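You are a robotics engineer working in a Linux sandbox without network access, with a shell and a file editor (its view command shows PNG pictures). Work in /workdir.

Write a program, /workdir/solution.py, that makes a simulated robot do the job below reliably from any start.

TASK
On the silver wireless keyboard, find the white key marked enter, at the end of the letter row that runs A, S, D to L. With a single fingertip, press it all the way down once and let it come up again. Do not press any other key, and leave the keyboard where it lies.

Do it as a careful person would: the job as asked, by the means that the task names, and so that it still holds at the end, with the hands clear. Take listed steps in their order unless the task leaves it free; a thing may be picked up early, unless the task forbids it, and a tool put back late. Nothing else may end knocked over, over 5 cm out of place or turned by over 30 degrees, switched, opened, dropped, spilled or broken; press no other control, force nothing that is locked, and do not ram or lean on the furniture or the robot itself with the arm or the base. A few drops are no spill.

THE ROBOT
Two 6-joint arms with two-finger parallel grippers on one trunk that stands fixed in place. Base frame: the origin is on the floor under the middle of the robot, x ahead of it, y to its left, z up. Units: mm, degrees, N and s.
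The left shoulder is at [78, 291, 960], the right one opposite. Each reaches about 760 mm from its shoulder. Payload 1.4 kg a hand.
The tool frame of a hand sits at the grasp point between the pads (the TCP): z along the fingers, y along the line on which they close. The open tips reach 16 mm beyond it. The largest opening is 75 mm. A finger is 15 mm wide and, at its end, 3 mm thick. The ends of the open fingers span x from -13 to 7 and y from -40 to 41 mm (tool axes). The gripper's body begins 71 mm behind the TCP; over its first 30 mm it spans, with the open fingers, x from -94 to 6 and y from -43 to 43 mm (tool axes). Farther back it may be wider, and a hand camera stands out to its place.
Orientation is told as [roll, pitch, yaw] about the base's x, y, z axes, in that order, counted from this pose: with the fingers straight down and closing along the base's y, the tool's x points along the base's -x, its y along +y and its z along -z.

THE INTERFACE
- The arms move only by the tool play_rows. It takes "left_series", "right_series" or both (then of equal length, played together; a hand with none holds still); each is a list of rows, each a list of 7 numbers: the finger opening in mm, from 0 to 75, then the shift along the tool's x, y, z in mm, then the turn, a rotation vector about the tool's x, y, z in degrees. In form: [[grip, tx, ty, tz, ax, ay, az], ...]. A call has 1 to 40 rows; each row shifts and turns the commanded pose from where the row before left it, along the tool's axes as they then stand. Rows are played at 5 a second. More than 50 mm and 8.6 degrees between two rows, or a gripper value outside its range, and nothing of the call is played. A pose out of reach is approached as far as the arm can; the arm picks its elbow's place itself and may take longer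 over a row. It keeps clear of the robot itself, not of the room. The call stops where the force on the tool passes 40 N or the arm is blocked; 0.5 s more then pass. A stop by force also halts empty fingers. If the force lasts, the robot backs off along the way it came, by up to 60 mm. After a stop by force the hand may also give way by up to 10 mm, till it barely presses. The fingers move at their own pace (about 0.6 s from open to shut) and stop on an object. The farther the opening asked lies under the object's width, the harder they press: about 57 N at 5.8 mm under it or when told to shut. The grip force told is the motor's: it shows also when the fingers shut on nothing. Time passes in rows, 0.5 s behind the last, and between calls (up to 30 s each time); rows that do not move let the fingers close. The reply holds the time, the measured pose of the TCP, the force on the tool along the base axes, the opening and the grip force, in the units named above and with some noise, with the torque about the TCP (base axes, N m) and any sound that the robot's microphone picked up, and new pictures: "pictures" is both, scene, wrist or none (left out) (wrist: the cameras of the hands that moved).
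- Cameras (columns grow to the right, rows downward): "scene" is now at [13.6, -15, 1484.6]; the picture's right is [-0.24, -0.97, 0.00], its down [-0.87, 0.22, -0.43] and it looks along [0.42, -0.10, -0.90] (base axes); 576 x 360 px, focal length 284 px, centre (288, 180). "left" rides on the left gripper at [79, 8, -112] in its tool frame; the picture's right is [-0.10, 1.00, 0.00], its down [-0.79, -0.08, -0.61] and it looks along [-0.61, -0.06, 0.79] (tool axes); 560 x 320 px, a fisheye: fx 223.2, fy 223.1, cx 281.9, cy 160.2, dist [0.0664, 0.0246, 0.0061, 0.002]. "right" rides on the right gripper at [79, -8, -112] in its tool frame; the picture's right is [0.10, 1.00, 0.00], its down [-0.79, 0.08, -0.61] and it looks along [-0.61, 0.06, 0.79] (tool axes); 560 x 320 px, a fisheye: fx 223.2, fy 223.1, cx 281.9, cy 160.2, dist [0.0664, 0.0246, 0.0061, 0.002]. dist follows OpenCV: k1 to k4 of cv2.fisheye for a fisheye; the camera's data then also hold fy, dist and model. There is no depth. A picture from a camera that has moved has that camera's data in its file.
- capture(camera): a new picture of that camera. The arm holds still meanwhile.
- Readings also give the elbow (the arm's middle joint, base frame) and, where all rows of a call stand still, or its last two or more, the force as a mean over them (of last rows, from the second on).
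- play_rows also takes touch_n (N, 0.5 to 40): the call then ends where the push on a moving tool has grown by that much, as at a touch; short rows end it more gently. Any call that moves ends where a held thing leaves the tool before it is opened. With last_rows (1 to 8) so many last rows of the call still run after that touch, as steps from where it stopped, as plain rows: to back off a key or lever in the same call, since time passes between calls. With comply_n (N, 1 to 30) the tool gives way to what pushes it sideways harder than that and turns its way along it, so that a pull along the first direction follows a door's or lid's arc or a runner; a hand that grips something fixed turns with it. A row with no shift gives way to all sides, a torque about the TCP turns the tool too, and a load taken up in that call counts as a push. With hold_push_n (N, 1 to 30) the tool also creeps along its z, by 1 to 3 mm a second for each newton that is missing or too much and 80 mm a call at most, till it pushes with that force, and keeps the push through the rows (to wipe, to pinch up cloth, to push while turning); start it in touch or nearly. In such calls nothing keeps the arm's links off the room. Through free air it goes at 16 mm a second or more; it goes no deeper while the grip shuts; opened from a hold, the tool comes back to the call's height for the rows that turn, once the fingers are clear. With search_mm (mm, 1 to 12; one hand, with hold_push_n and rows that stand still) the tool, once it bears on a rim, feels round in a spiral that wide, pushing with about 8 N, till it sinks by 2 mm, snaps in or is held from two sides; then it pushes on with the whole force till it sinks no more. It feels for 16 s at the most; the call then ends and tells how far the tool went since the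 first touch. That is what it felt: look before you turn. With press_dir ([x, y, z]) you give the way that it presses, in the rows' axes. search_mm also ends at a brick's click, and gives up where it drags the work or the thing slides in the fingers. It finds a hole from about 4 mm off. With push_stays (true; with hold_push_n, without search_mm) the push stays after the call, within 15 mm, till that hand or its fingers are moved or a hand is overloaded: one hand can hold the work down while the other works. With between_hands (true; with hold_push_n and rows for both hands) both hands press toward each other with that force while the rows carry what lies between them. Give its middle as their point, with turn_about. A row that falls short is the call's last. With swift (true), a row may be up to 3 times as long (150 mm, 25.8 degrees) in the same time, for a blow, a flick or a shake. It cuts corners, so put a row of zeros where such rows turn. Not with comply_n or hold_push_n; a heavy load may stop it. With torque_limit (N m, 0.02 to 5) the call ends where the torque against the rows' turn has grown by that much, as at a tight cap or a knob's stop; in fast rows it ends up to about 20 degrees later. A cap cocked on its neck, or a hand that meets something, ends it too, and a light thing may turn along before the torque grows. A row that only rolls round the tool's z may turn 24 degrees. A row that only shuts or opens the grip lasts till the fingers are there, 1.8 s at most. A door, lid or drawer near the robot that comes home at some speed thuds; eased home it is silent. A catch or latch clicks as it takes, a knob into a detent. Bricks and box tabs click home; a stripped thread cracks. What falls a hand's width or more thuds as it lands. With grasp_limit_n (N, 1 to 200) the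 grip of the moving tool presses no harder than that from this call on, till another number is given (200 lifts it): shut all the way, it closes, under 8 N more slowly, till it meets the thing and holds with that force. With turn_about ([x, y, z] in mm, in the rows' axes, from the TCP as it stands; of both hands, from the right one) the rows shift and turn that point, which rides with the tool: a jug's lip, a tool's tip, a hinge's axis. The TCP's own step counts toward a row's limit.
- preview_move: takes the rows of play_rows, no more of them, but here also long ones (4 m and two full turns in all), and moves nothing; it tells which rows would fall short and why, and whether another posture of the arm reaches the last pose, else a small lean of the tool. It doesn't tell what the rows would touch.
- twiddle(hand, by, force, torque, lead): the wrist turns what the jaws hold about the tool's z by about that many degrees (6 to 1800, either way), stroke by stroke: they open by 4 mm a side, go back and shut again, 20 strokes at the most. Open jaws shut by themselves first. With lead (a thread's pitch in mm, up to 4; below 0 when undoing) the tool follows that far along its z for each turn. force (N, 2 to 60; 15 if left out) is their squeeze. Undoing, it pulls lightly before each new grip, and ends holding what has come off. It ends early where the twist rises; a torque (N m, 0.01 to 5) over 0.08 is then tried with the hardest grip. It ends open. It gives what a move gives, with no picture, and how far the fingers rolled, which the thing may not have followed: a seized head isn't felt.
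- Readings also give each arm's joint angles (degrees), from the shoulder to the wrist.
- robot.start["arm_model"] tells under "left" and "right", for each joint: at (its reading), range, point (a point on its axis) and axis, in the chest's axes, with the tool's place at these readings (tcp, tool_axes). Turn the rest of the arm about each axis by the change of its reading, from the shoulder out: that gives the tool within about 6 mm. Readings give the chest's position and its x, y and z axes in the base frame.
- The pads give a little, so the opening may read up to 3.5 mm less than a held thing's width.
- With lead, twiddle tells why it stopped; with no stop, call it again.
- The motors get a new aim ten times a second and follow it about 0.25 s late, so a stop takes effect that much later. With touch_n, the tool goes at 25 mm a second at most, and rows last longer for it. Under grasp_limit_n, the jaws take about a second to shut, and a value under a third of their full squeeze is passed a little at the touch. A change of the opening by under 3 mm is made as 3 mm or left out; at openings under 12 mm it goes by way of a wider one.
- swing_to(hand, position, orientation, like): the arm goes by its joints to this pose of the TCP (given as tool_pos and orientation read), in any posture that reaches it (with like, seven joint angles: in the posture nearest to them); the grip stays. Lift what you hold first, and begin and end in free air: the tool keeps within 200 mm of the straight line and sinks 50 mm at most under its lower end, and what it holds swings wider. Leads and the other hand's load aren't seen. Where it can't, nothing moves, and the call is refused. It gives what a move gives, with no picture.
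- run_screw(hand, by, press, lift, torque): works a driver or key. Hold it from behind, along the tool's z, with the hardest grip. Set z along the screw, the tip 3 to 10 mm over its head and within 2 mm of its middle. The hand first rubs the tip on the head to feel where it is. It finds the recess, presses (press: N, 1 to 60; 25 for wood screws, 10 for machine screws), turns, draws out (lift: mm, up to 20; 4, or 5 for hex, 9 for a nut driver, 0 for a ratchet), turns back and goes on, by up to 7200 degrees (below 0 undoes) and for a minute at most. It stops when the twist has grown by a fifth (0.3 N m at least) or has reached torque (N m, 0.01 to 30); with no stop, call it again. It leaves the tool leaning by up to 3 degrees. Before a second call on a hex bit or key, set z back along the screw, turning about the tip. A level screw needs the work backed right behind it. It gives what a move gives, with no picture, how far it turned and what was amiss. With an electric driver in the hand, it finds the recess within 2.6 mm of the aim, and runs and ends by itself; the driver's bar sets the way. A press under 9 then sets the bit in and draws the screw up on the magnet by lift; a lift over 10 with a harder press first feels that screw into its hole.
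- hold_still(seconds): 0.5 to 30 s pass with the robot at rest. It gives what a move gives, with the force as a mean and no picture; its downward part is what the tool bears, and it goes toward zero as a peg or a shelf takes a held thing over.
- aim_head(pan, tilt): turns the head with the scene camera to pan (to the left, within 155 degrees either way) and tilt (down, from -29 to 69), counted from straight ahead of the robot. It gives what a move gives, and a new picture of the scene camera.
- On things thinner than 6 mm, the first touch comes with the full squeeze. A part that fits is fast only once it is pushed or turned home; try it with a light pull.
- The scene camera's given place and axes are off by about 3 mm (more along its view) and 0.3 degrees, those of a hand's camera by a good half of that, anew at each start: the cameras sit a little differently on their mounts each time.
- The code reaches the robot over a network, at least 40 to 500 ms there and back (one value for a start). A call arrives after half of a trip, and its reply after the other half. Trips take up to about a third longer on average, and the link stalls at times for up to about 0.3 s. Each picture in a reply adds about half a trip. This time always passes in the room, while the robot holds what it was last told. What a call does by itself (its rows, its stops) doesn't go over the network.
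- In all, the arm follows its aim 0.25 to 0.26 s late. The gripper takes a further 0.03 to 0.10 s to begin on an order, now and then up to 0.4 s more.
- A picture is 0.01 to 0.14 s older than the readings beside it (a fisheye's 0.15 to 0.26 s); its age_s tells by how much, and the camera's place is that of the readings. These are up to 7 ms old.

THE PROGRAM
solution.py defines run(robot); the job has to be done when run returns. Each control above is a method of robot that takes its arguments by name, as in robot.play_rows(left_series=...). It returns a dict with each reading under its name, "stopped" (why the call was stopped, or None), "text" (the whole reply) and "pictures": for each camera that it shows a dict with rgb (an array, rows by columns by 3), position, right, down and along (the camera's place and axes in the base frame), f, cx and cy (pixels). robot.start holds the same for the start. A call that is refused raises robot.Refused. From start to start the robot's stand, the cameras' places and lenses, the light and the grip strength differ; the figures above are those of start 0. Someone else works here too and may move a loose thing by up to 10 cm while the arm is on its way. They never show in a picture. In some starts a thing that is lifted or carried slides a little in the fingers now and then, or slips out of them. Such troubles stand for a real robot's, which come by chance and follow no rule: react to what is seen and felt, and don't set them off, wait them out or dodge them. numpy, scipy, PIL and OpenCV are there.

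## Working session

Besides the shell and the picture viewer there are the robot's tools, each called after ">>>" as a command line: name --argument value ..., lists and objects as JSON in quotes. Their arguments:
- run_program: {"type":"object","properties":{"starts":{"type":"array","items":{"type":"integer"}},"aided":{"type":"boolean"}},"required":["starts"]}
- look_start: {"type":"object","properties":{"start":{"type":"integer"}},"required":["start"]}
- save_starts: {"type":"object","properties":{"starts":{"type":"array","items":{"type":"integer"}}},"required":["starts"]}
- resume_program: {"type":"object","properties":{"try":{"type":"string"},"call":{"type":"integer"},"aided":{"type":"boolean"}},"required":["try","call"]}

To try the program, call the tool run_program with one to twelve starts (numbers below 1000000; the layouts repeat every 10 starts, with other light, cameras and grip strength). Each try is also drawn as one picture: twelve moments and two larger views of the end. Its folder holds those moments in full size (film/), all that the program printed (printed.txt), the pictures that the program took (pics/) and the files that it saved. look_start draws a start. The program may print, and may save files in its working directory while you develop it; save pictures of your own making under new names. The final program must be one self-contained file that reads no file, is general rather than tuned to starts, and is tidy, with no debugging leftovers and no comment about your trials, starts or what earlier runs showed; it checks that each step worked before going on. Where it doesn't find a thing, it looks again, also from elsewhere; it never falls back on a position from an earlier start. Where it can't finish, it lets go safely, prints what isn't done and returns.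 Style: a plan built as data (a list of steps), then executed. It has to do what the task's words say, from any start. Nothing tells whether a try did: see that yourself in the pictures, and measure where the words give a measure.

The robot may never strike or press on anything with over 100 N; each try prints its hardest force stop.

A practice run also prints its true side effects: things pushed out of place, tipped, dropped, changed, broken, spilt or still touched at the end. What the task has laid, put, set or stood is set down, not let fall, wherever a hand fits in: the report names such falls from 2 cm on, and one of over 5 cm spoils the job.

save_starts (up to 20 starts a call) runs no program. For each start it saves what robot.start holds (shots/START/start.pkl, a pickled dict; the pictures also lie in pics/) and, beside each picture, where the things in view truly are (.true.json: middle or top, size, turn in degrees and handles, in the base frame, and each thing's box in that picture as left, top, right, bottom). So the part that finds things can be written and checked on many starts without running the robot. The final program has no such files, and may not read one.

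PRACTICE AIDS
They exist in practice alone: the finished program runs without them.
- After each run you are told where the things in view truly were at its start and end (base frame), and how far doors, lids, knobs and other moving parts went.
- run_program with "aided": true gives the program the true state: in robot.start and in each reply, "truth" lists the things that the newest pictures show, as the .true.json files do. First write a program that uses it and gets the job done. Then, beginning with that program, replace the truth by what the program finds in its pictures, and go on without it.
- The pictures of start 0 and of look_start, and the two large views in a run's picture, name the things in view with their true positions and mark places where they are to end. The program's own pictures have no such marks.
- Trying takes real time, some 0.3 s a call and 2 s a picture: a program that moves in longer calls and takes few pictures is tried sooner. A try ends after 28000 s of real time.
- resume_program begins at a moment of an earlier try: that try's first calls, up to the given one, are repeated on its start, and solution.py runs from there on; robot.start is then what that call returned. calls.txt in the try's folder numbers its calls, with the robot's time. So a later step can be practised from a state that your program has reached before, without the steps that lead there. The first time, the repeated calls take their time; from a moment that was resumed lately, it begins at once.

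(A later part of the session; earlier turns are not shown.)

>>> run_program --starts '[4310,58121,702,91343,26654,835,317716,6087,44498,1259]'

```text
start 4310: the program ran to its end; ended at 29 s after 12 calls; force stops 0; side effects: none; picture: runs/025_start4310/film.png
truly, at the start (base frame, mm): enter key middle [577.0, -15.0, 749.0], slid to -0.0 (shut 0.0, open 2.0); alt key middle [539.0, 193.0, 746.0], slid to -0.0 (shut 0.0, open 2.0); control key middle [539.0, 222.0, 746.0], slid to -0.0 (shut 0.0, open 2.0); space key middle [539.0, 100.0, 746.0], slid to -0.0 (shut 0.0, open 2.0); letter x key middle [558.0, 163.0, 748.0], slid to -0.0 (shut 0.0, open 2.0); letter z key middle [558.0, 183.0, 748.0], slid to -0.0 (shut 0.0, open 2.0); letter c key middle [558.0, 144.0, 748.0], slid to -0.0 (shut 0.0, open 2.0); shift key middle [558.0, 214.0, 748.0], slid to -0.0 (shut 0.0, open 2.0); letter v key middle [558.0, 124.0, 748.0], slid to -0.0 (shut 0.0, open 2.0); letter b key middle [558.0, 105.0, 748.0], slid to -0.0 (shut 0.0, open 2.0); letter s key middle [577.0, 173.0, 749.0], slid to -0.0 (shut 0.0, open 2.0); letter n key middle [558.0, 85.0, 748.0], slid to -0.0 (shut 0.0, open 2.0); letter d key middle [577.0, 154.0, 749.0], slid to -0.0 (shut 0.0, open 2.0); letter a key middle [577.0, 193.0, 749.0], slid to -0.0 (shut 0.0, open 2.0); letter f key middle [577.0, 134.0, 749.0], slid to -0.0 (shut 0.0, open 2.0); caps key middle [577.0, 219.0, 749.0], slid to -0.0 (shut 0.0, open 2.0)
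truly, at the end (base frame, mm): enter key middle [577.0, -15.0, 749.0], slid to -0.0 (shut 0.0, open 2.0); control key middle [539.0, 222.0, 746.0], slid to -0.0 (shut 0.0, open 2.0); alt key middle [539.0, 193.0, 746.0], slid to -0.0 (shut 0.0, open 2.0); shift key middle [558.0, 214.0, 748.0], slid to -0.0 (shut 0.0, open 2.0); letter z key middle [558.0, 183.0, 748.0], slid to -0.0 (shut 0.0, open 2.0); caps key middle [577.0, 219.0, 749.0], slid to -0.0 (shut 0.0, open 2.0); letter x key middle [558.0, 163.0, 748.0], slid to -0.0 (shut 0.0, open 2.0); letter a key middle [577.0, 193.0, 749.0], slid to -0.0 (shut 0.0, open 2.0); tab key middle [595.0, 222.0, 750.0], slid to -0.0 (shut 0.0, open 2.0); letter c key middle [558.0, 144.0, 748.0], slid to -0.0 (shut 0.0, open 2.0); letter s key middle [577.0, 173.0, 749.0], slid to -0.0 (shut 0.0, open 2.0); letter q key middle [595.0, 197.0, 750.0], slid to -0.0 (shut 0.0, open 2.0); letter d key middle [577.0, 154.0, 749.0], slid to -0.0 (shut 0.0, open 2.0); letter v key middle [558.0, 124.0, 748.0], slid to -0.0 (shut 0.0, open 2.0); number one key middle [614.0, 227.0, 752.0], slid to -0.0 (shut 0.0, open 2.0); space key middle [539.0, 100.0, 746.0], slid to -0.0 (shut 0.0, open 2.0)
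truly, parts that move: enter key slides from 0 (shut) to 2 (open) mm: -0 at the start, -0 to -0 on the way, -0 at the end; alt key slides from 0 (shut) to 2 (open) mm: -0 at the start, -0 to -0 on the way, -0 at the end; control key slides from 0 (shut) to 2 (open) mm: -0 at the start, -0 to -0 on the way, -0 at the end; space key slides from 0 (shut) to 2 (open) mm: -0 at the start, -0 to -0 on the way, -0 at the end; letter x key slides from 0 (shut) to 2 (open) mm: -0 at the start, -0 to -0 on the way, -0 at the end; letter z key slides from 0 (shut) to 2 (open) mm: -0 at the start, -0 to -0 on the way, -0 at the end; letter c key slides from 0 (shut) to 2 (open) mm: -0 at the start, -0 to -0 on the way, -0 at the end; shift key slides from 0 (shut) to 2 (open) mm: -0 at the start, -0 to -0 on the way, -0 at the end
done: enter was pressed once and let up

start 58121: the program ran to its end; ended at 30 s after 12 calls; force stops 0; side effects: none; picture: runs/025_start58121/film.png
truly, at the start (base frame, mm): enter key middle [527.0, -65.0, 749.0], slid to -0.0 (shut 0.0, open 2.0); alt key middle [489.0, 143.0, 746.0], slid to -0.0 (shut 0.0, open 2.0); control key middle [489.0, 172.0, 746.0], slid to -0.0 (shut 0.0, open 2.0); space key middle [489.0, 50.0, 746.0], slid to -0.0 (shut 0.0, open 2.0); letter x key middle [508.0, 113.0, 748.0], slid to -0.0 (shut 0.0, open 2.0); letter z key middle [508.0, 133.0, 748.0], slid to -0.0 (shut 0.0, open 2.0); letter c key middle [508.0, 94.0, 748.0], slid to -0.0 (shut 0.0, open 2.0); shift key middle [508.0, 164.0, 748.0], slid to -0.0 (shut 0.0, open 2.0); letter v key middle [508.0, 74.0, 748.0], slid to -0.0 (shut 0.0, open 2.0); letter b key middle [508.0, 55.0, 748.0], slid to -0.0 (shut 0.0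, open 2.0); letter s key middle [527.0, 123.0, 749.0], slid to -0.0 (shut 0.0, open 2.0); letter d key middle [527.0, 104.0, 749.0], slid to -0.0 (shut 0.0, open 2.0); letter n key middle [508.0, 35.0, 748.0], slid to -0.0 (shut 0.0, open 2.0); letter a key middle [527.0, 143.0, 749.0], slid to -0.0 (shut 0.0, open 2.0); letter f key middle [527.0, 84.0, 749.0], slid to -0.0 (shut 0.0, open 2.0); caps key middle [527.0, 169.0, 749.0], slid to -0.0 (shut 0.0, open 2.0)
truly, at the end (base frame, mm): enter key middle [527.0, -65.0, 749.0], slid to -0.0 (shut 0.0, open 2.0); control key middle [489.0, 172.0, 746.0], slid to -0.0 (shut 0.0, open 2.0); shift key middle [508.0, 164.0, 748.0], slid to -0.0 (shut 0.0, open 2.0); alt key middle [489.0, 143.0, 746.0], slid to -0.0 (shut 0.0, open 2.0); caps key middle [527.0, 169.0, 749.0], slid to -0.0 (shut 0.0, open 2.0); letter z key middle [508.0, 133.0, 748.0], slid to -0.0 (shut 0.0, open 2.0); tab key middle [545.0, 172.0, 750.0], slid to -0.0 (shut 0.0, open 2.0); letter a key middle [527.0, 143.0, 749.0], slid to -0.0 (shut 0.0, open 2.0); forward arrow key middle [489.0, -77.0, 746.0], slid to -0.0 (shut 0.0, open 2.0); letter x key middle [508.0, 113.0, 748.0], slid to -0.0 (shut 0.0, open 2.0); number one key middle [564.0, 177.0, 752.0], slid to -0.0 (shut 0.0, open 2.0); letter q key middle [545.0, 147.0, 750.0], slid to -0.0 (shut 0.0, open 2.0); letter s key middle [527.0, 123.0, 749.0], slid to -0.0 (shut 0.0, open 2.0); down arrow key middle [489.0, -57.0, 746.0], slid to -0.0 (shut 0.0, open 2.0); letter c key middle [508.0, 94.0, 748.0], slid to -0.0 (shut 0.0, open 2.0); up arrow key middle [508.0, -70.0, 748.0], slid to -0.0 (shut 0.0, open 2.0)
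truly, parts that move: enter key slides from 0 (shut) to 2 (open) mm: -0 at the start, -0 to -0 on the way, -0 at the end; alt key slides from 0 (shut) to 2 (open) mm: -0 at the start, -0 to -0 on the way, -0 at the end; control key slides from 0 (shut) to 2 (open) mm: -0 at the start, -0 to -0 on the way, -0 at the end; space key slides from 0 (shut) to 2 (open) mm: -0 at the start, -0 to -0 on the way, -0 at the end; letter x key slides from 0 (shut) to 2 (open) mm: -0 at the start, -0 to -0 on the way, -0 at the end; letter z key slides from 0 (shut) to 2 (open) mm: -0 at the start, -0 to -0 on the way, -0 at the end; letter c key slides from 0 (shut) to 2 (open) mm: -0 at the start, -0 to -0 on the way, -0 at the end; shift key slides from 0 (shut) to 2 (open) mm: -0 at the start, -0 to -0 on the way, -0 at the end
done: enter was pressed once and let up

start 702: the program ran to its end; ended at 29 s after 12 calls; force stops 0; side effects: none; picture: runs/025_start702/film.png
truly, at the start (base frame, mm): enter key middle [527.0, -15.0, 749.0], slid to -0.0 (shut 0.0, open 2.0); space key middle [489.0, 100.0, 746.0], slid to -0.0 (shut 0.0, open 2.0); alt key middle [489.0, 193.0, 746.0], slid to -0.0 (shut 0.0, open 2.0); letter v key middle [508.0, 124.0, 748.0], slid to -0.0 (shut 0.0, open 2.0); letter c key middle [508.0, 144.0, 748.0], slid to -0.0 (shut 0.0, open 2.0); letter b key middle [508.0, 105.0, 748.0], slid to -0.0 (shut 0.0, open 2.0); letter x key middle [508.0, 163.0, 748.0], slid to -0.0 (shut 0.0, open 2.0); letter n key middle [508.0, 85.0, 748.0], slid to -0.0 (shut 0.0, open 2.0); letter z key middle [508.0, 183.0, 748.0], slid to -0.0 (shut 0.0, open 2.0); control key middle [489.0, 222.0, 746.0], slid to -0.0 (shut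 0.0, open 2.0); letter m key middle [508.0, 66.0, 748.0], slid to -0.0 (shut 0.0, open 2.0); letter f key middle [527.0, 134.0, 749.0], slid to -0.0 (shut 0.0, open 2.0); letter g key middle [527.0, 115.0, 749.0], slid to -0.0 (shut 0.0, open 2.0); letter d key middle [527.0, 154.0, 749.0], slid to -0.0 (shut 0.0, open 2.0); letter h key middle [527.0, 95.0, 749.0], slid to -0.0 (shut 0.0, open 2.0); letter s key middle [527.0, 173.0, 749.0], slid to -0.0 (shut 0.0, open 2.0)
truly, at the end (base frame, mm): enter key middle [527.0, -15.0, 749.0], slid to -0.0 (shut 0.0, open 2.0); control key middle [490.0, 222.0, 746.0], slid to -0.0 (shut 0.0, open 2.0); alt key middle [490.0, 193.0, 746.0], slid to -0.0 (shut 0.0, open 2.0); shift key middle [508.0, 214.0, 748.0], slid to -0.0 (shut 0.0, open 2.0); caps key middle [527.0, 219.0, 749.0], slid to -0.0 (shut 0.0, open 2.0); letter z key middle [508.0, 183.0, 748.0], slid to -0.0 (shut 0.0, open 2.0); letter a key middle [527.0, 193.0, 749.0], slid to -0.0 (shut 0.0, open 2.0); letter x key middle [508.0, 163.0, 748.0], slid to -0.0 (shut 0.0, open 2.0); tab key middle [545.0, 222.0, 750.0], slid to -0.0 (shut 0.0, open 2.0); letter s key middle [527.0, 173.0, 749.0], slid to -0.0 (shut 0.0, open 2.0); letter c key middle [508.0, 144.0, 748.0], slid to -0.0 (shut 0.0, open 2.0); letter q key middle [545.0, 197.0, 750.0], slid to -0.0 (shut 0.0, open 2.0); number one key middle [564.0, 227.0, 752.0], slid to -0.0 (shut 0.0, open 2.0); letter d key middle [527.0, 154.0, 749.0], slid to -0.0 (shut 0.0, open 2.0); letter w key middle [545.0, 178.0, 750.0], slid to -0.0 (shut 0.0, open 2.0); letter v key middle [508.0, 124.0, 748.0], slid to -0.0 (shut 0.0, open 2.0)
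truly, parts that move: enter key slides from 0 (shut) to 2 (open) mm: -0 at the start, -0 to -0 on the way, -0 at the end; space key slides from 0 (shut) to 2 (open) mm: -0 at the start, -0 to -0 on the way, -0 at the end; alt key slides from 0 (shut) to 2 (open) mm: -0 at the start, -0 to -0 on the way, -0 at the end; letter v key slides from 0 (shut) to 2 (open) mm: -0 at the start, -0 to -0 on the way, -0 at the end; letter c key slides from 0 (shut) to 2 (open) mm: -0 at the start, -0 to -0 on the way, -0 at the end; letter b key slides from 0 (shut) to 2 (open) mm: -0 at the start, -0 to -0 on the way, -0 at the end; letter x key slides from 0 (shut) to 2 (open) mm: -0 at the start, -0 to -0 on the way, -0 at the end; letter n key slides from 0 (shut) to 2 (open) mm: -0 at the start, -0 to -0 on the way, -0 at the end
done: enter was pressed once and let up

start 91343: the program ran to its end; ended at 29 s after 12 calls; force stops 0; side effects: none; picture: runs/025_start91343/film.png
truly, at the start (base frame, mm): enter key middle [627.0, -15.0, 749.0], slid to -0.0 (shut 0.0, open 2.0); forward arrow key middle [589.0, -27.0, 746.0], slid to -0.0 (shut 0.0, open 2.0); down arrow key middle [589.0, -7.0, 746.0], slid to -0.0 (shut 0.0, open 2.0); back arrow key middle [589.0, 12.0, 746.0], slid to -0.0 (shut 0.0, open 2.0); up arrow key middle [608.0, -20.0, 748.0], slid to -0.0 (shut 0.0, open 2.0); alt key middle [589.0, 193.0, 746.0], slid to -0.0 (shut 0.0, open 2.0); space key middle [589.0, 100.0, 746.0], slid to -0.0 (shut 0.0, open 2.0); control key middle [589.0, 222.0, 746.0], slid to -0.0 (shut 0.0, open 2.0); slash key middle [608.0, 7.0, 748.0], slid to -0.0 (shut 0.0, open 2.0); letter x key middle [608.0, 163.0, 748.0], slid to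 -0.0 (shut 0.0, open 2.0); letter v key middle [608.0, 124.0, 748.0], slid to -0.0 (shut 0.0, open 2.0); shift key middle [608.0, 214.0, 748.0], slid to -0.0 (shut 0.0, open 2.0); letter n key middle [608.0, 85.0, 748.0], slid to -0.0 (shut 0.0, open 2.0); comma key middle [608.0, 46.0, 748.0], slid to -0.0 (shut 0.0, open 2.0); letter s key middle [627.0, 173.0, 749.0], slid to -0.0 (shut 0.0, open 2.0); letter f key middle [627.0, 134.0, 749.0], slid to -0.0 (shut 0.0, open 2.0)
truly, at the end (base frame, mm): control key middle [589.0, 222.0, 746.0], slid to -0.0 (shut 0.0, open 2.0); alt key middle [589.0, 193.0, 746.0], slid to -0.0 (shut 0.0, open 2.0); shift key middle [608.0, 214.0, 748.0], slid to -0.0 (shut 0.0, open 2.0); caps key middle [627.0, 219.0, 749.0], slid to -0.0 (shut 0.0, open 2.0); letter x key middle [608.0, 163.0, 748.0], slid to -0.0 (shut 0.0, open 2.0); letter s key middle [627.0, 173.0, 749.0], slid to -0.0 (shut 0.0, open 2.0); tab key middle [645.0, 222.0, 750.0], slid to -0.0 (shut 0.0, open 2.0); space key middle [589.0, 100.0, 746.0], slid to -0.0 (shut 0.0, open 2.0); letter v key middle [608.0, 124.0, 748.0], slid to -0.0 (shut 0.0, open 2.0)
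truly, parts that move: enter key slides from 0 (shut) to 2 (open) mm: -0 at the start, -0 to -0 on the way, -0 at the end; forward arrow key slides from 0 (shut) to 2 (open) mm: -0 at the start, -0 to -0 on the way, -0 at the end; down arrow key slides from 0 (shut) to 2 (open) mm: -0 at the start, -0 to -0 on the way, -0 at the end; back arrow key slides from 0 (shut) to 2 (open) mm: -0 at the start, -0 to -0 on the way, -0 at the end; up arrow key slides from 0 (shut) to 2 (open) mm: -0 at the start, -0 to -0 on the way, -0 at the end; alt key slides from 0 (shut) to 2 (open) mm: -0 at the start, -0 to -0 on the way, -0 at the end; space key slides from 0 (shut) to 2 (open) mm: -0 at the start, -0 to -0 on the way, -0 at the end; control key slides from 0 (shut) to 2 (open) mm: -0 at the start, -0 to -0 on the way, -0 at the end
done: enter was pressed once and let up

start 26654: the program ran to its end; ended at 28 s after 12 calls; force stops 0; side effects: none; picture: runs/025_start26654/film.png
truly, at the start (base frame, mm): enter key middle [577.0, -15.0, 749.0], slid to -0.0 (shut 0.0, open 2.0); space key middle [539.0, 100.0, 746.0], slid to -0.0 (shut 0.0, open 2.0); alt key middle [539.0, 193.0, 746.0], slid to -0.0 (shut 0.0, open 2.0); letter b key middle [558.0, 105.0, 748.0], slid to -0.0 (shut 0.0, open 2.0); letter v key middle [558.0, 124.0, 748.0], slid to -0.0 (shut 0.0, open 2.0); letter n key middle [558.0, 85.0, 748.0], slid to -0.0 (shut 0.0, open 2.0); letter c key middle [558.0, 144.0, 748.0], slid to -0.0 (shut 0.0, open 2.0); back arrow key middle [539.0, 12.0, 746.0], slid to -0.0 (shut 0.0, open 2.0); letter m key middle [558.0, 66.0, 748.0], slid to -0.0 (shut 0.0, open 2.0); letter x key middle [558.0, 163.0, 748.0], slid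 to -0.0 (shut 0.0, open 2.0); control key middle [539.0, 222.0, 746.0], slid to -0.0 (shut 0.0, open 2.0); comma key middle [558.0, 46.0, 748.0], slid to -0.0 (shut 0.0, open 2.0); letter z key middle [558.0, 183.0, 748.0], slid to -0.0 (shut 0.0, open 2.0); down arrow key middle [539.0, -7.0, 746.0], slid to -0.0 (shut 0.0, open 2.0); full stop key middle [558.0, 27.0, 748.0], slid to -0.0 (shut 0.0, open 2.0); letter g key middle [577.0, 115.0, 749.0], slid to -0.0 (shut 0.0, open 2.0)
truly, at the end (base frame, mm): enter key middle [577.0, -15.0, 749.0], slid to -0.0 (shut 0.0, open 2.0); control key middle [540.0, 222.0, 746.0], slid to -0.0 (shut 0.0, open 2.0); alt key middle [540.0, 193.0, 746.0], slid to -0.0 (shut 0.0, open 2.0); shift key middle [558.0, 214.0, 748.0], slid to -0.0 (shut 0.0, open 2.0); letter z key middle [558.0, 183.0, 748.0], slid to -0.0 (shut 0.0, open 2.0); caps key middle [577.0, 219.0, 749.0], slid to -0.0 (shut 0.0, open 2.0); letter x key middle [558.0, 163.0, 748.0], slid to -0.0 (shut 0.0, open 2.0); letter a key middle [577.0, 193.0, 749.0], slid to -0.0 (shut 0.0, open 2.0); tab key middle [595.0, 222.0, 750.0], slid to -0.0 (shut 0.0, open 2.0); letter c key middle [558.0, 144.0, 748.0], slid to -0.0 (shut 0.0, open 2.0); letter s key middle [577.0, 173.0, 749.0], slid to -0.0 (shut 0.0, open 2.0); letter q key middle [595.0, 197.0, 750.0], slid to -0.0 (shut 0.0, open 2.0); letter d key middle [577.0, 154.0, 749.0], slid to -0.0 (shut 0.0, open 2.0); letter v key middle [558.0, 124.0, 748.0], slid to -0.0 (shut 0.0, open 2.0); space key middle [539.0, 100.0, 746.0], slid to -0.0 (shut 0.0, open 2.0); number one key middle [614.0, 227.0, 752.0], slid to -0.0 (shut 0.0, open 2.0)
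truly, parts that move: enter key slides from 0 (shut) to 2 (open) mm: -0 at the start, -0 to -0 on the way, -0 at the end; space key slides from 0 (shut) to 2 (open) mm: -0 at the start, -0 to -0 on the way, -0 at the end; alt key slides from 0 (shut) to 2 (open) mm: -0 at the start, -0 to -0 on the way, -0 at the end; letter b key slides from 0 (shut) to 2 (open) mm: -0 at the start, -0 to -0 on the way, -0 at the end; letter v key slides from 0 (shut) to 2 (open) mm: -0 at the start, -0 to -0 on the way, -0 at the end; letter n key slides from 0 (shut) to 2 (open) mm: -0 at the start, -0 to -0 on the way, -0 at the end; letter c key slides from 0 (shut) to 2 (open) mm: -0 at the start, -0 to -0 on the way, -0 at the end; back arrow key slides from 0 (shut) to 2 (open) mm: -0 at the start, -0 to -0 on the way, -0 at the end
done: enter was pressed once and let up

start 835: the program ran to its end; ended at 28 s after 12 calls; force stops 0; side effects: none; picture: runs/025_start835/film.png
truly, at the start (base frame, mm): enter key middle [527.0, -65.0, 749.0], slid to -0.0 (shut 0.0, open 2.0); space key middle [489.0, 50.0, 746.0], slid to -0.0 (shut 0.0, open 2.0); alt key middle [489.0, 143.0, 746.0], slid to -0.0 (shut 0.0, open 2.0); letter v key middle [508.0, 74.0, 748.0], slid to -0.0 (shut 0.0, open 2.0); letter b key middle [508.0, 55.0, 748.0], slid to -0.0 (shut 0.0, open 2.0); letter c key middle [508.0, 94.0, 748.0], slid to -0.0 (shut 0.0, open 2.0); letter n key middle [508.0, 35.0, 748.0], slid to -0.0 (shut 0.0, open 2.0); letter x key middle [508.0, 113.0, 748.0], slid to -0.0 (shut 0.0, open 2.0); letter m key middle [508.0, 16.0, 748.0], slid to -0.0 (shut 0.0, open 2.0); letter z key middle [508.0, 133.0, 748.0], slid to -0.0 (shut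 0.0, open 2.0); control key middle [489.0, 172.0, 746.0], slid to -0.0 (shut 0.0, open 2.0); comma key middle [508.0, -4.0, 748.0], slid to -0.0 (shut 0.0, open 2.0); back arrow key middle [489.0, -38.0, 746.0], slid to -0.0 (shut 0.0, open 2.0); letter g key middle [527.0, 65.0, 749.0], slid to -0.0 (shut 0.0, open 2.0); letter f key middle [527.0, 84.0, 749.0], slid to -0.0 (shut 0.0, open 2.0); letter h key middle [527.0, 45.0, 749.0], slid to -0.0 (shut 0.0, open 2.0)
truly, at the end (base frame, mm): enter key middle [527.0, -65.0, 749.0], slid to -0.0 (shut 0.0, open 2.0); control key middle [489.0, 172.0, 746.0], slid to -0.0 (shut 0.0, open 2.0); shift key middle [508.0, 164.0, 748.0], slid to -0.0 (shut 0.0, open 2.0); alt key middle [489.0, 143.0, 746.0], slid to -0.0 (shut 0.0, open 2.0); caps key middle [527.0, 169.0, 749.0], slid to -0.0 (shut 0.0, open 2.0); letter z key middle [508.0, 133.0, 748.0], slid to -0.0 (shut 0.0, open 2.0); tab key middle [545.0, 172.0, 750.0], slid to -0.0 (shut 0.0, open 2.0); letter a key middle [527.0, 143.0, 749.0], slid to -0.0 (shut 0.0, open 2.0); forward arrow key middle [489.0, -77.0, 746.0], slid to -0.0 (shut 0.0, open 2.0); letter x key middle [508.0, 113.0, 748.0], slid to -0.0 (shut 0.0, open 2.0); letter q key middle [545.0, 147.0, 750.0], slid to -0.0 (shut 0.0, open 2.0); letter s key middle [527.0, 123.0, 749.0], slid to -0.0 (shut 0.0, open 2.0); down arrow key middle [489.0, -57.0, 746.0], slid to -0.0 (shut 0.0, open 2.0); up arrow key middle [508.0, -70.0, 748.0], slid to -0.0 (shut 0.0, open 2.0); letter c key middle [508.0, 94.0, 748.0], slid to -0.0 (shut 0.0, open 2.0); number two key middle [564.0, 157.0, 752.0], slid to -0.0 (shut 0.0, open 2.0)
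truly, parts that move: enter key slides from 0 (shut) to 2 (open) mm: -0 at the start, -0 to -0 on the way, -0 at the end; space key slides from 0 (shut) to 2 (open) mm: -0 at the start, -0 to -0 on the way, -0 at the end; alt key slides from 0 (shut) to 2 (open) mm: -0 at the start, -0 to -0 on the way, -0 at the end; letter v key slides from 0 (shut) to 2 (open) mm: -0 at the start, -0 to -0 on the way, -0 at the end; letter b key slides from 0 (shut) to 2 (open) mm: -0 at the start, -0 to -0 on the way, -0 at the end; letter c key slides from 0 (shut) to 2 (open) mm: -0 at the start, -0 to -0 on the way, -0 at the end; letter n key slides from 0 (shut) to 2 (open) mm: -0 at the start, -0 to -0 on the way, -0 at the end; letter x key slides from 0 (shut) to 2 (open) mm: -0 at the start, -0 to -0 on the way, -0 at the end
done: enter was pressed once and let up

start 317716: the program ran to its end; ended at 33 s after 12 calls; force stops 0; side effects: none; picture: runs/025_start317716/film.png
truly, at the start (base frame, mm): enter key middle [527.0, -15.0, 749.0], slid to -0.0 (shut 0.0, open 2.0); forward arrow key middle [489.0, -27.0, 746.0], slid to -0.0 (shut 0.0, open 2.0); alt key middle [489.0, 193.0, 746.0], slid to -0.0 (shut 0.0, open 2.0); down arrow key middle [489.0, -7.0, 746.0], slid to -0.0 (shut 0.0, open 2.0); control key middle [489.0, 222.0, 746.0], slid to -0.0 (shut 0.0, open 2.0); up arrow key middle [508.0, -20.0, 748.0], slid to -0.0 (shut 0.0, open 2.0); letter z key middle [508.0, 183.0, 748.0], slid to -0.0 (shut 0.0, open 2.0); letter x key middle [508.0, 163.0, 748.0], slid to -0.0 (shut 0.0, open 2.0); space key middle [489.0, 100.0, 746.0], slid to -0.0 (shut 0.0, open 2.0); letter c key middle [508.0, 144.0, 748.0], slid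 to -0.0 (shut 0.0, open 2.0); shift key middle [508.0, 214.0, 748.0], slid to -0.0 (shut 0.0, open 2.0); back arrow key middle [489.0, 12.0, 746.0], slid to -0.0 (shut 0.0, open 2.0); letter v key middle [508.0, 124.0, 748.0], slid to -0.0 (shut 0.0, open 2.0); letter b key middle [508.0, 105.0, 748.0], slid to -0.0 (shut 0.0, open 2.0); letter s key middle [527.0, 173.0, 749.0], slid to -0.0 (shut 0.0, open 2.0); letter a key middle [527.0, 193.0, 749.0], slid to -0.0 (shut 0.0, open 2.0)
truly, at the end (base frame, mm): enter key middle [527.0, -15.0, 749.0], slid to -0.0 (shut 0.0, open 2.0); control key middle [489.0, 222.0, 746.0], slid to -0.0 (shut 0.0, open 2.0); alt key middle [489.0, 193.0, 746.0], slid to -0.0 (shut 0.0, open 2.0); shift key middle [508.0, 214.0, 748.0], slid to -0.0 (shut 0.0, open 2.0); caps key middle [527.0, 219.0, 749.0], slid to -0.0 (shut 0.0, open 2.0); letter z key middle [508.0, 183.0, 748.0], slid to -0.0 (shut 0.0, open 2.0); letter a key middle [527.0, 193.0, 749.0], slid to -0.0 (shut 0.0, open 2.0); letter x key middle [508.0, 163.0, 748.0], slid to -0.0 (shut 0.0, open 2.0); tab key middle [545.0, 222.0, 750.0], slid to -0.0 (shut 0.0, open 2.0); letter s key middle [527.0, 173.0, 749.0], slid to -0.0 (shut 0.0, open 2.0); letter c key middle [508.0, 144.0, 748.0], slid to -0.0 (shut 0.0, open 2.0); letter q key middle [545.0, 197.0, 750.0], slid to -0.0 (shut 0.0, open 2.0); number one key middle [564.0, 227.0, 752.0], slid to -0.0 (shut 0.0, open 2.0); letter d key middle [527.0, 154.0, 749.0], slid to -0.0 (shut 0.0, open 2.0); letter w key middle [545.0, 178.0, 750.0], slid to -0.0 (shut 0.0, open 2.0); letter v key middle [508.0, 124.0, 748.0], slid to -0.0 (shut 0.0, open 2.0)
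truly, parts that move: enter key slides from 0 (shut) to 2 (open) mm: -0 at the start, -0 to -0 on the way, -0 at the end; forward arrow key slides from 0 (shut) to 2 (open) mm: -0 at the start, -0 to -0 on the way, -0 at the end; alt key slides from 0 (shut) to 2 (open) mm: -0 at the start, -0 to -0 on the way, -0 at the end; down arrow key slides from 0 (shut) to 2 (open) mm: -0 at the start, -0 to -0 on the way, -0 at the end; control key slides from 0 (shut) to 2 (open) mm: -0 at the start, -0 to -0 on the way, -0 at the end; up arrow key slides from 0 (shut) to 2 (open) mm: -0 at the start, -0 to -0 on the way, -0 at the end; letter z key slides from 0 (shut) to 2 (open) mm: -0 at the start, -0 to -0 on the way, -0 at the end; letter x key slides from 0 (shut) to 2 (open) mm: -0 at the start, -0 to -0 on the way, -0 at the end
done: enter was pressed once and let up

start 6087: the program ran to its end; ended at 42 s after 18 calls; force stops 0; side effects: none; picture: runs/025_start6087/film.png
truly, at the start (base frame, mm): enter key middle [627.0, -15.0, 749.0], slid to -0.0 (shut 0.0, open 2.0); space key middle [589.0, 100.0, 746.0], slid to -0.0 (shut 0.0, open 2.0); alt key middle [589.0, 193.0, 746.0], slid to -0.0 (shut 0.0, open 2.0); control key middle [589.0, 222.0, 746.0], slid to -0.0 (shut 0.0, open 2.0); letter v key middle [608.0, 124.0, 748.0], slid to -0.0 (shut 0.0, open 2.0); letter b key middle [608.0, 105.0, 748.0], slid to -0.0 (shut 0.0, open 2.0); letter c key middle [608.0, 144.0, 748.0], slid to -0.0 (shut 0.0, open 2.0); letter n key middle [608.0, 85.0, 748.0], slid to -0.0 (shut 0.0, open 2.0); letter x key middle [608.0, 163.0, 748.0], slid to -0.0 (shut 0.0, open 2.0); back arrow key middle [589.0, 12.0, 746.0], slid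 to -0.0 (shut 0.0, open 2.0); letter m key middle [608.0, 66.0, 748.0], slid to -0.0 (shut 0.0, open 2.0); letter z key middle [608.0, 183.0, 748.0], slid to -0.0 (shut 0.0, open 2.0); comma key middle [608.0, 46.0, 748.0], slid to -0.0 (shut 0.0, open 2.0); shift key middle [608.0, 214.0, 748.0], slid to -0.0 (shut 0.0, open 2.0); full stop key middle [608.0, 27.0, 748.0], slid to -0.0 (shut 0.0, open 2.0); letter g key middle [627.0, 114.0, 749.0], slid to -0.0 (shut 0.0, open 2.0)
truly, at the end (base frame, mm): enter key middle [627.0, -15.0, 749.0], slid to -0.0 (shut 0.0, open 2.0); control key middle [590.0, 222.0, 746.0], slid to -0.0 (shut 0.0, open 2.0); alt key middle [590.0, 193.0, 746.0], slid to -0.0 (shut 0.0, open 2.0); shift key middle [608.0, 215.0, 748.0], slid to -0.0 (shut 0.0, open 2.0); letter z key middle [608.0, 183.0, 748.0], slid to -0.0 (shut 0.0, open 2.0); caps key middle [627.0, 219.0, 749.0], slid to -0.0 (shut 0.0, open 2.0); letter x key middle [608.0, 163.0, 748.0], slid to -0.0 (shut 0.0, open 2.0); letter a key middle [627.0, 193.0, 749.0], slid to -0.0 (shut 0.0, open 2.0); letter c key middle [608.0, 144.0, 748.0], slid to -0.0 (shut 0.0, open 2.0); letter s key middle [627.0, 173.0, 749.0], slid to -0.0 (shut 0.0, open 2.0); tab key middle [645.0, 222.0, 750.0], slid to -0.0 (shut 0.0, open 2.0)
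truly, parts that move: enter key slides from 0 (shut) to 2 (open) mm: -0 at the start, -0 to -0 on the way, -0 at the end; space key slides from 0 (shut) to 2 (open) mm: -0 at the start, -0 to -0 on the way, -0 at the end; alt key slides from 0 (shut) to 2 (open) mm: -0 at the start, -0 to -0 on the way, -0 at the end; control key slides from 0 (shut) to 2 (open) mm: -0 at the start, -0 to -0 on the way, -0 at the end; letter v key slides from 0 (shut) to 2 (open) mm: -0 at the start, -0 to -0 on the way, -0 at the end; letter b key slides from 0 (shut) to 2 (open) mm: -0 at the start, -0 to -0 on the way, -0 at the end; letter c key slides from 0 (shut) to 2 (open) mm: -0 at the start, -0 to -0 on the way, -0 at the end; letter n key slides from 0 (shut) to 2 (open) mm: -0 at the start, -0 to -0 on the way, -0 at the end
done: enter was pressed once and let up

start 44498: the program ran to its end; ended at 42 s after 22 calls; force stops 0; side effects: none; picture: runs/025_start44498/film.png
truly, at the start (base frame, mm): enter key middle [577.0, -15.0, 749.0], slid to -0.0 (shut 0.0, open 2.0); forward arrow key middle [539.0, -27.0, 746.0], slid to -0.0 (shut 0.0, open 2.0); up arrow key middle [558.0, -20.0, 748.0], slid to -0.0 (shut 0.0, open 2.0); alt key middle [539.0, 193.0, 746.0], slid to -0.0 (shut 0.0, open 2.0); control key middle [539.0, 222.0, 746.0], slid to -0.0 (shut 0.0, open 2.0); space key middle [539.0, 100.0, 746.0], slid to -0.0 (shut 0.0, open 2.0); letter z key middle [558.0, 183.0, 748.0], slid to -0.0 (shut 0.0, open 2.0); letter x key middle [558.0, 163.0, 748.0], slid to -0.0 (shut 0.0, open 2.0); letter c key middle [558.0, 144.0, 748.0], slid to -0.0 (shut 0.0, open 2.0); shift key middle [558.0, 214.0, 748.0], slid to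 -0.0 (shut 0.0, open 2.0); letter v key middle [558.0, 124.0, 748.0], slid to -0.0 (shut 0.0, open 2.0); letter b key middle [558.0, 105.0, 748.0], slid to -0.0 (shut 0.0, open 2.0); letter s key middle [577.0, 173.0, 749.0], slid to -0.0 (shut 0.0, open 2.0); letter n key middle [558.0, 85.0, 748.0], slid to -0.0 (shut 0.0, open 2.0); letter a key middle [577.0, 193.0, 749.0], slid to -0.0 (shut 0.0, open 2.0); letter d key middle [577.0, 154.0, 749.0], slid to -0.0 (shut 0.0, open 2.0)
truly, at the end (base frame, mm): enter key middle [577.0, -15.0, 749.0], slid to -0.0 (shut 0.0, open 2.0); control key middle [539.0, 222.0, 746.0], slid to -0.0 (shut 0.0, open 2.0); alt key middle [539.0, 193.0, 746.0], slid to -0.0 (shut 0.0, open 2.0); shift key middle [558.0, 214.0, 748.0], slid to -0.0 (shut 0.0, open 2.0); letter z key middle [558.0, 183.0, 748.0], slid to -0.0 (shut 0.0, open 2.0); caps key middle [577.0, 219.0, 749.0], slid to -0.0 (shut 0.0, open 2.0); letter x key middle [558.0, 163.0, 748.0], slid to -0.0 (shut 0.0, open 2.0); letter a key middle [577.0, 193.0, 749.0], slid to -0.0 (shut 0.0, open 2.0); tab key middle [595.0, 222.0, 750.0], slid to -0.0 (shut 0.0, open 2.0); letter c key middle [558.0, 144.0, 748.0], slid to -0.0 (shut 0.0, open 2.0); letter s key middle [577.0, 173.0, 749.0], slid to -0.0 (shut 0.0, open 2.0); letter q key middle [595.0, 197.0, 750.0], slid to -0.0 (shut 0.0, open 2.0); letter d key middle [577.0, 154.0, 749.0], slid to -0.0 (shut 0.0, open 2.0); letter v key middle [558.0, 124.0, 748.0], slid to -0.0 (shut 0.0, open 2.0); space key middle [539.0, 100.0, 746.0], slid to -0.0 (shut 0.0, open 2.0); number one key middle [614.0, 227.0, 752.0], slid to -0.0 (shut 0.0, open 2.0)
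truly, parts that move: enter key slides from 0 (shut) to 2 (open) mm: -0 at the start, -0 to -0 on the way, -0 at the end; forward arrow key slides from 0 (shut) to 2 (open) mm: -0 at the start, -0 to -0 on the way, -0 at the end; up arrow key slides from 0 (shut) to 2 (open) mm: -0 at the start, -0 to -0 on the way, -0 at the end; alt key slides from 0 (shut) to 2 (open) mm: -0 at the start, -0 to -0 on the way, -0 at the end; control key slides from 0 (shut) to 2 (open) mm: -0 at the start, -0 to -0 on the way, -0 at the end; space key slides from 0 (shut) to 2 (open) mm: -0 at the start, -0 to -0 on the way, -0 at the end; letter z key slides from 0 (shut) to 2 (open) mm: -0 at the start, -0 to -0 on the way, -0 at the end; letter x key slides from 0 (shut) to 2 (open) mm: -0 at the start, -0 to -0 on the way, -0 at the end
done: enter was pressed once and let up

start 1259: the program ran to its end; ended at 30 s after 12 calls; force stops 0; side effects: none; picture: runs/025_start1259/film.png
truly, at the start (base frame, mm): enter key middle [527.0, -65.0, 749.0], slid to -0.0 (shut 0.0, open 2.0); alt key middle [489.0, 143.0, 746.0], slid to -0.0 (shut 0.0, open 2.0); control key middle [489.0, 172.0, 746.0], slid to -0.0 (shut 0.0, open 2.0); letter z key middle [508.0, 133.0, 748.0], slid to -0.0 (shut 0.0, open 2.0); letter x key middle [508.0, 113.0, 748.0], slid to -0.0 (shut 0.0, open 2.0); letter c key middle [508.0, 94.0, 748.0], slid to -0.0 (shut 0.0, open 2.0); shift key middle [508.0, 164.0, 748.0], slid to -0.0 (shut 0.0, open 2.0); space key middle [489.0, 50.0, 746.0], slid to -0.0 (shut 0.0, open 2.0); letter v key middle [508.0, 74.0, 748.0], slid to -0.0 (shut 0.0, open 2.0); letter s key middle [527.0, 123.0, 749.0], slid to -0.0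 (shut 0.0, open 2.0); letter b key middle [508.0, 55.0, 748.0], slid to -0.0 (shut 0.0, open 2.0); letter a key middle [527.0, 143.0, 749.0], slid to -0.0 (shut 0.0, open 2.0); letter d key middle [527.0, 104.0, 749.0], slid to -0.0 (shut 0.0, open 2.0); letter f key middle [527.0, 84.0, 749.0], slid to -0.0 (shut 0.0, open 2.0); caps key middle [527.0, 169.0, 749.0], slid to -0.0 (shut 0.0, open 2.0); letter n key middle [508.0, 35.0, 748.0], slid to -0.0 (shut 0.0, open 2.0)
truly, at the end (base frame, mm): enter key middle [527.0, -65.0, 749.0], slid to -0.0 (shut 0.0, open 2.0); control key middle [489.0, 172.0, 746.0], slid to -0.0 (shut 0.0, open 2.0); shift key middle [508.0, 164.0, 748.0], slid to -0.0 (shut 0.0, open 2.0); alt key middle [489.0, 143.0, 746.0], slid to -0.0 (shut 0.0, open 2.0); caps key middle [527.0, 169.0, 749.0], slid to -0.0 (shut 0.0, open 2.0); letter z key middle [508.0, 133.0, 748.0], slid to -0.0 (shut 0.0, open 2.0); tab key middle [545.0, 172.0, 750.0], slid to -0.0 (shut 0.0, open 2.0); letter a key middle [527.0, 143.0, 749.0], slid to -0.0 (shut 0.0, open 2.0); letter x key middle [508.0, 113.0, 748.0], slid to -0.0 (shut 0.0, open 2.0); forward arrow key middle [489.0, -77.0, 746.0], slid to -0.0 (shut 0.0, open 2.0); number one key middle [564.0, 177.0, 752.0], slid to -0.0 (shut 0.0, open 2.0); letter q key middle [545.0, 147.0, 750.0], slid to -0.0 (shut 0.0, open 2.0); letter s key middle [527.0, 123.0, 749.0], slid to -0.0 (shut 0.0, open 2.0); letter c key middle [508.0, 94.0, 748.0], slid to -0.0 (shut 0.0, open 2.0); number two key middle [564.0, 157.0, 752.0], slid to -0.0 (shut 0.0, open 2.0); down arrow key middle [489.0, -57.0, 746.0], slid to -0.0 (shut 0.0, open 2.0)
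truly, parts that move: enter key slides from 0 (shut) to 2 (open) mm: -0 at the start, -0 to -0 on the way, -0 at the end; alt key slides from 0 (shut) to 2 (open) mm: -0 at the start, -0 to -0 on the way, -0 at the end; control key slides from 0 (shut) to 2 (open) mm: -0 at the start, -0 to -0 on the way, -0 at the end; letter z key slides from 0 (shut) to 2 (open) mm: -0 at the start, -0 to -0 on the way, -0 at the end; letter x key slides from 0 (shut) to 2 (open) mm: -0 at the start, -0 to -0 on the way, -0 at the end; letter c key slides from 0 (shut) to 2 (open) mm: -0 at the start, -0 to -0 on the way, -0 at the end; shift key slides from 0 (shut) to 2 (open) mm: -0 at the start, -0 to -0 on the way, -0 at the end; space key slides from 0 (shut) to 2 (open) mm: -0 at the start, -0 to -0 on the way, -0 at the end
done: enter was pressed once and let up
```

```bash
cd /workdir && md5sum solution.py dev/main.py dev/final_a.py && wc -l solution.py && ls && ls -d */025* 2>/dev/null; find . -maxdepth 3 -name "*025*" | head -30
```

```text
6c18e8c16d17470a439c8ded129ed501  solution.py
6c18e8c16d17470a439c8ded129ed501  dev/main.py
6c18e8c16d17470a439c8ded129ed501  dev/final_a.py
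528 solution.py
dev
m1.png
m2.png
m_scene.png
m_wrist.png
m_zoom.png
pics
pre_tap.png
runs
shots
solution.py
start0
runs/025_start1259
runs/025_start26654
runs/025_start317716
runs/025_start4310
runs/025_start44498
runs/025_start58121
runs/025_start6087
runs/025_start702
runs/025_start835
runs/025_start91343
./runs/025_start6087
./runs/025_start702
./runs/025_start44498
./runs/025_start58121
./runs/025_start4310
./runs/025_start91343
./runs/025_start317716
./runs/025_start26654
./runs/025_start1259
./runs/025_start835
```

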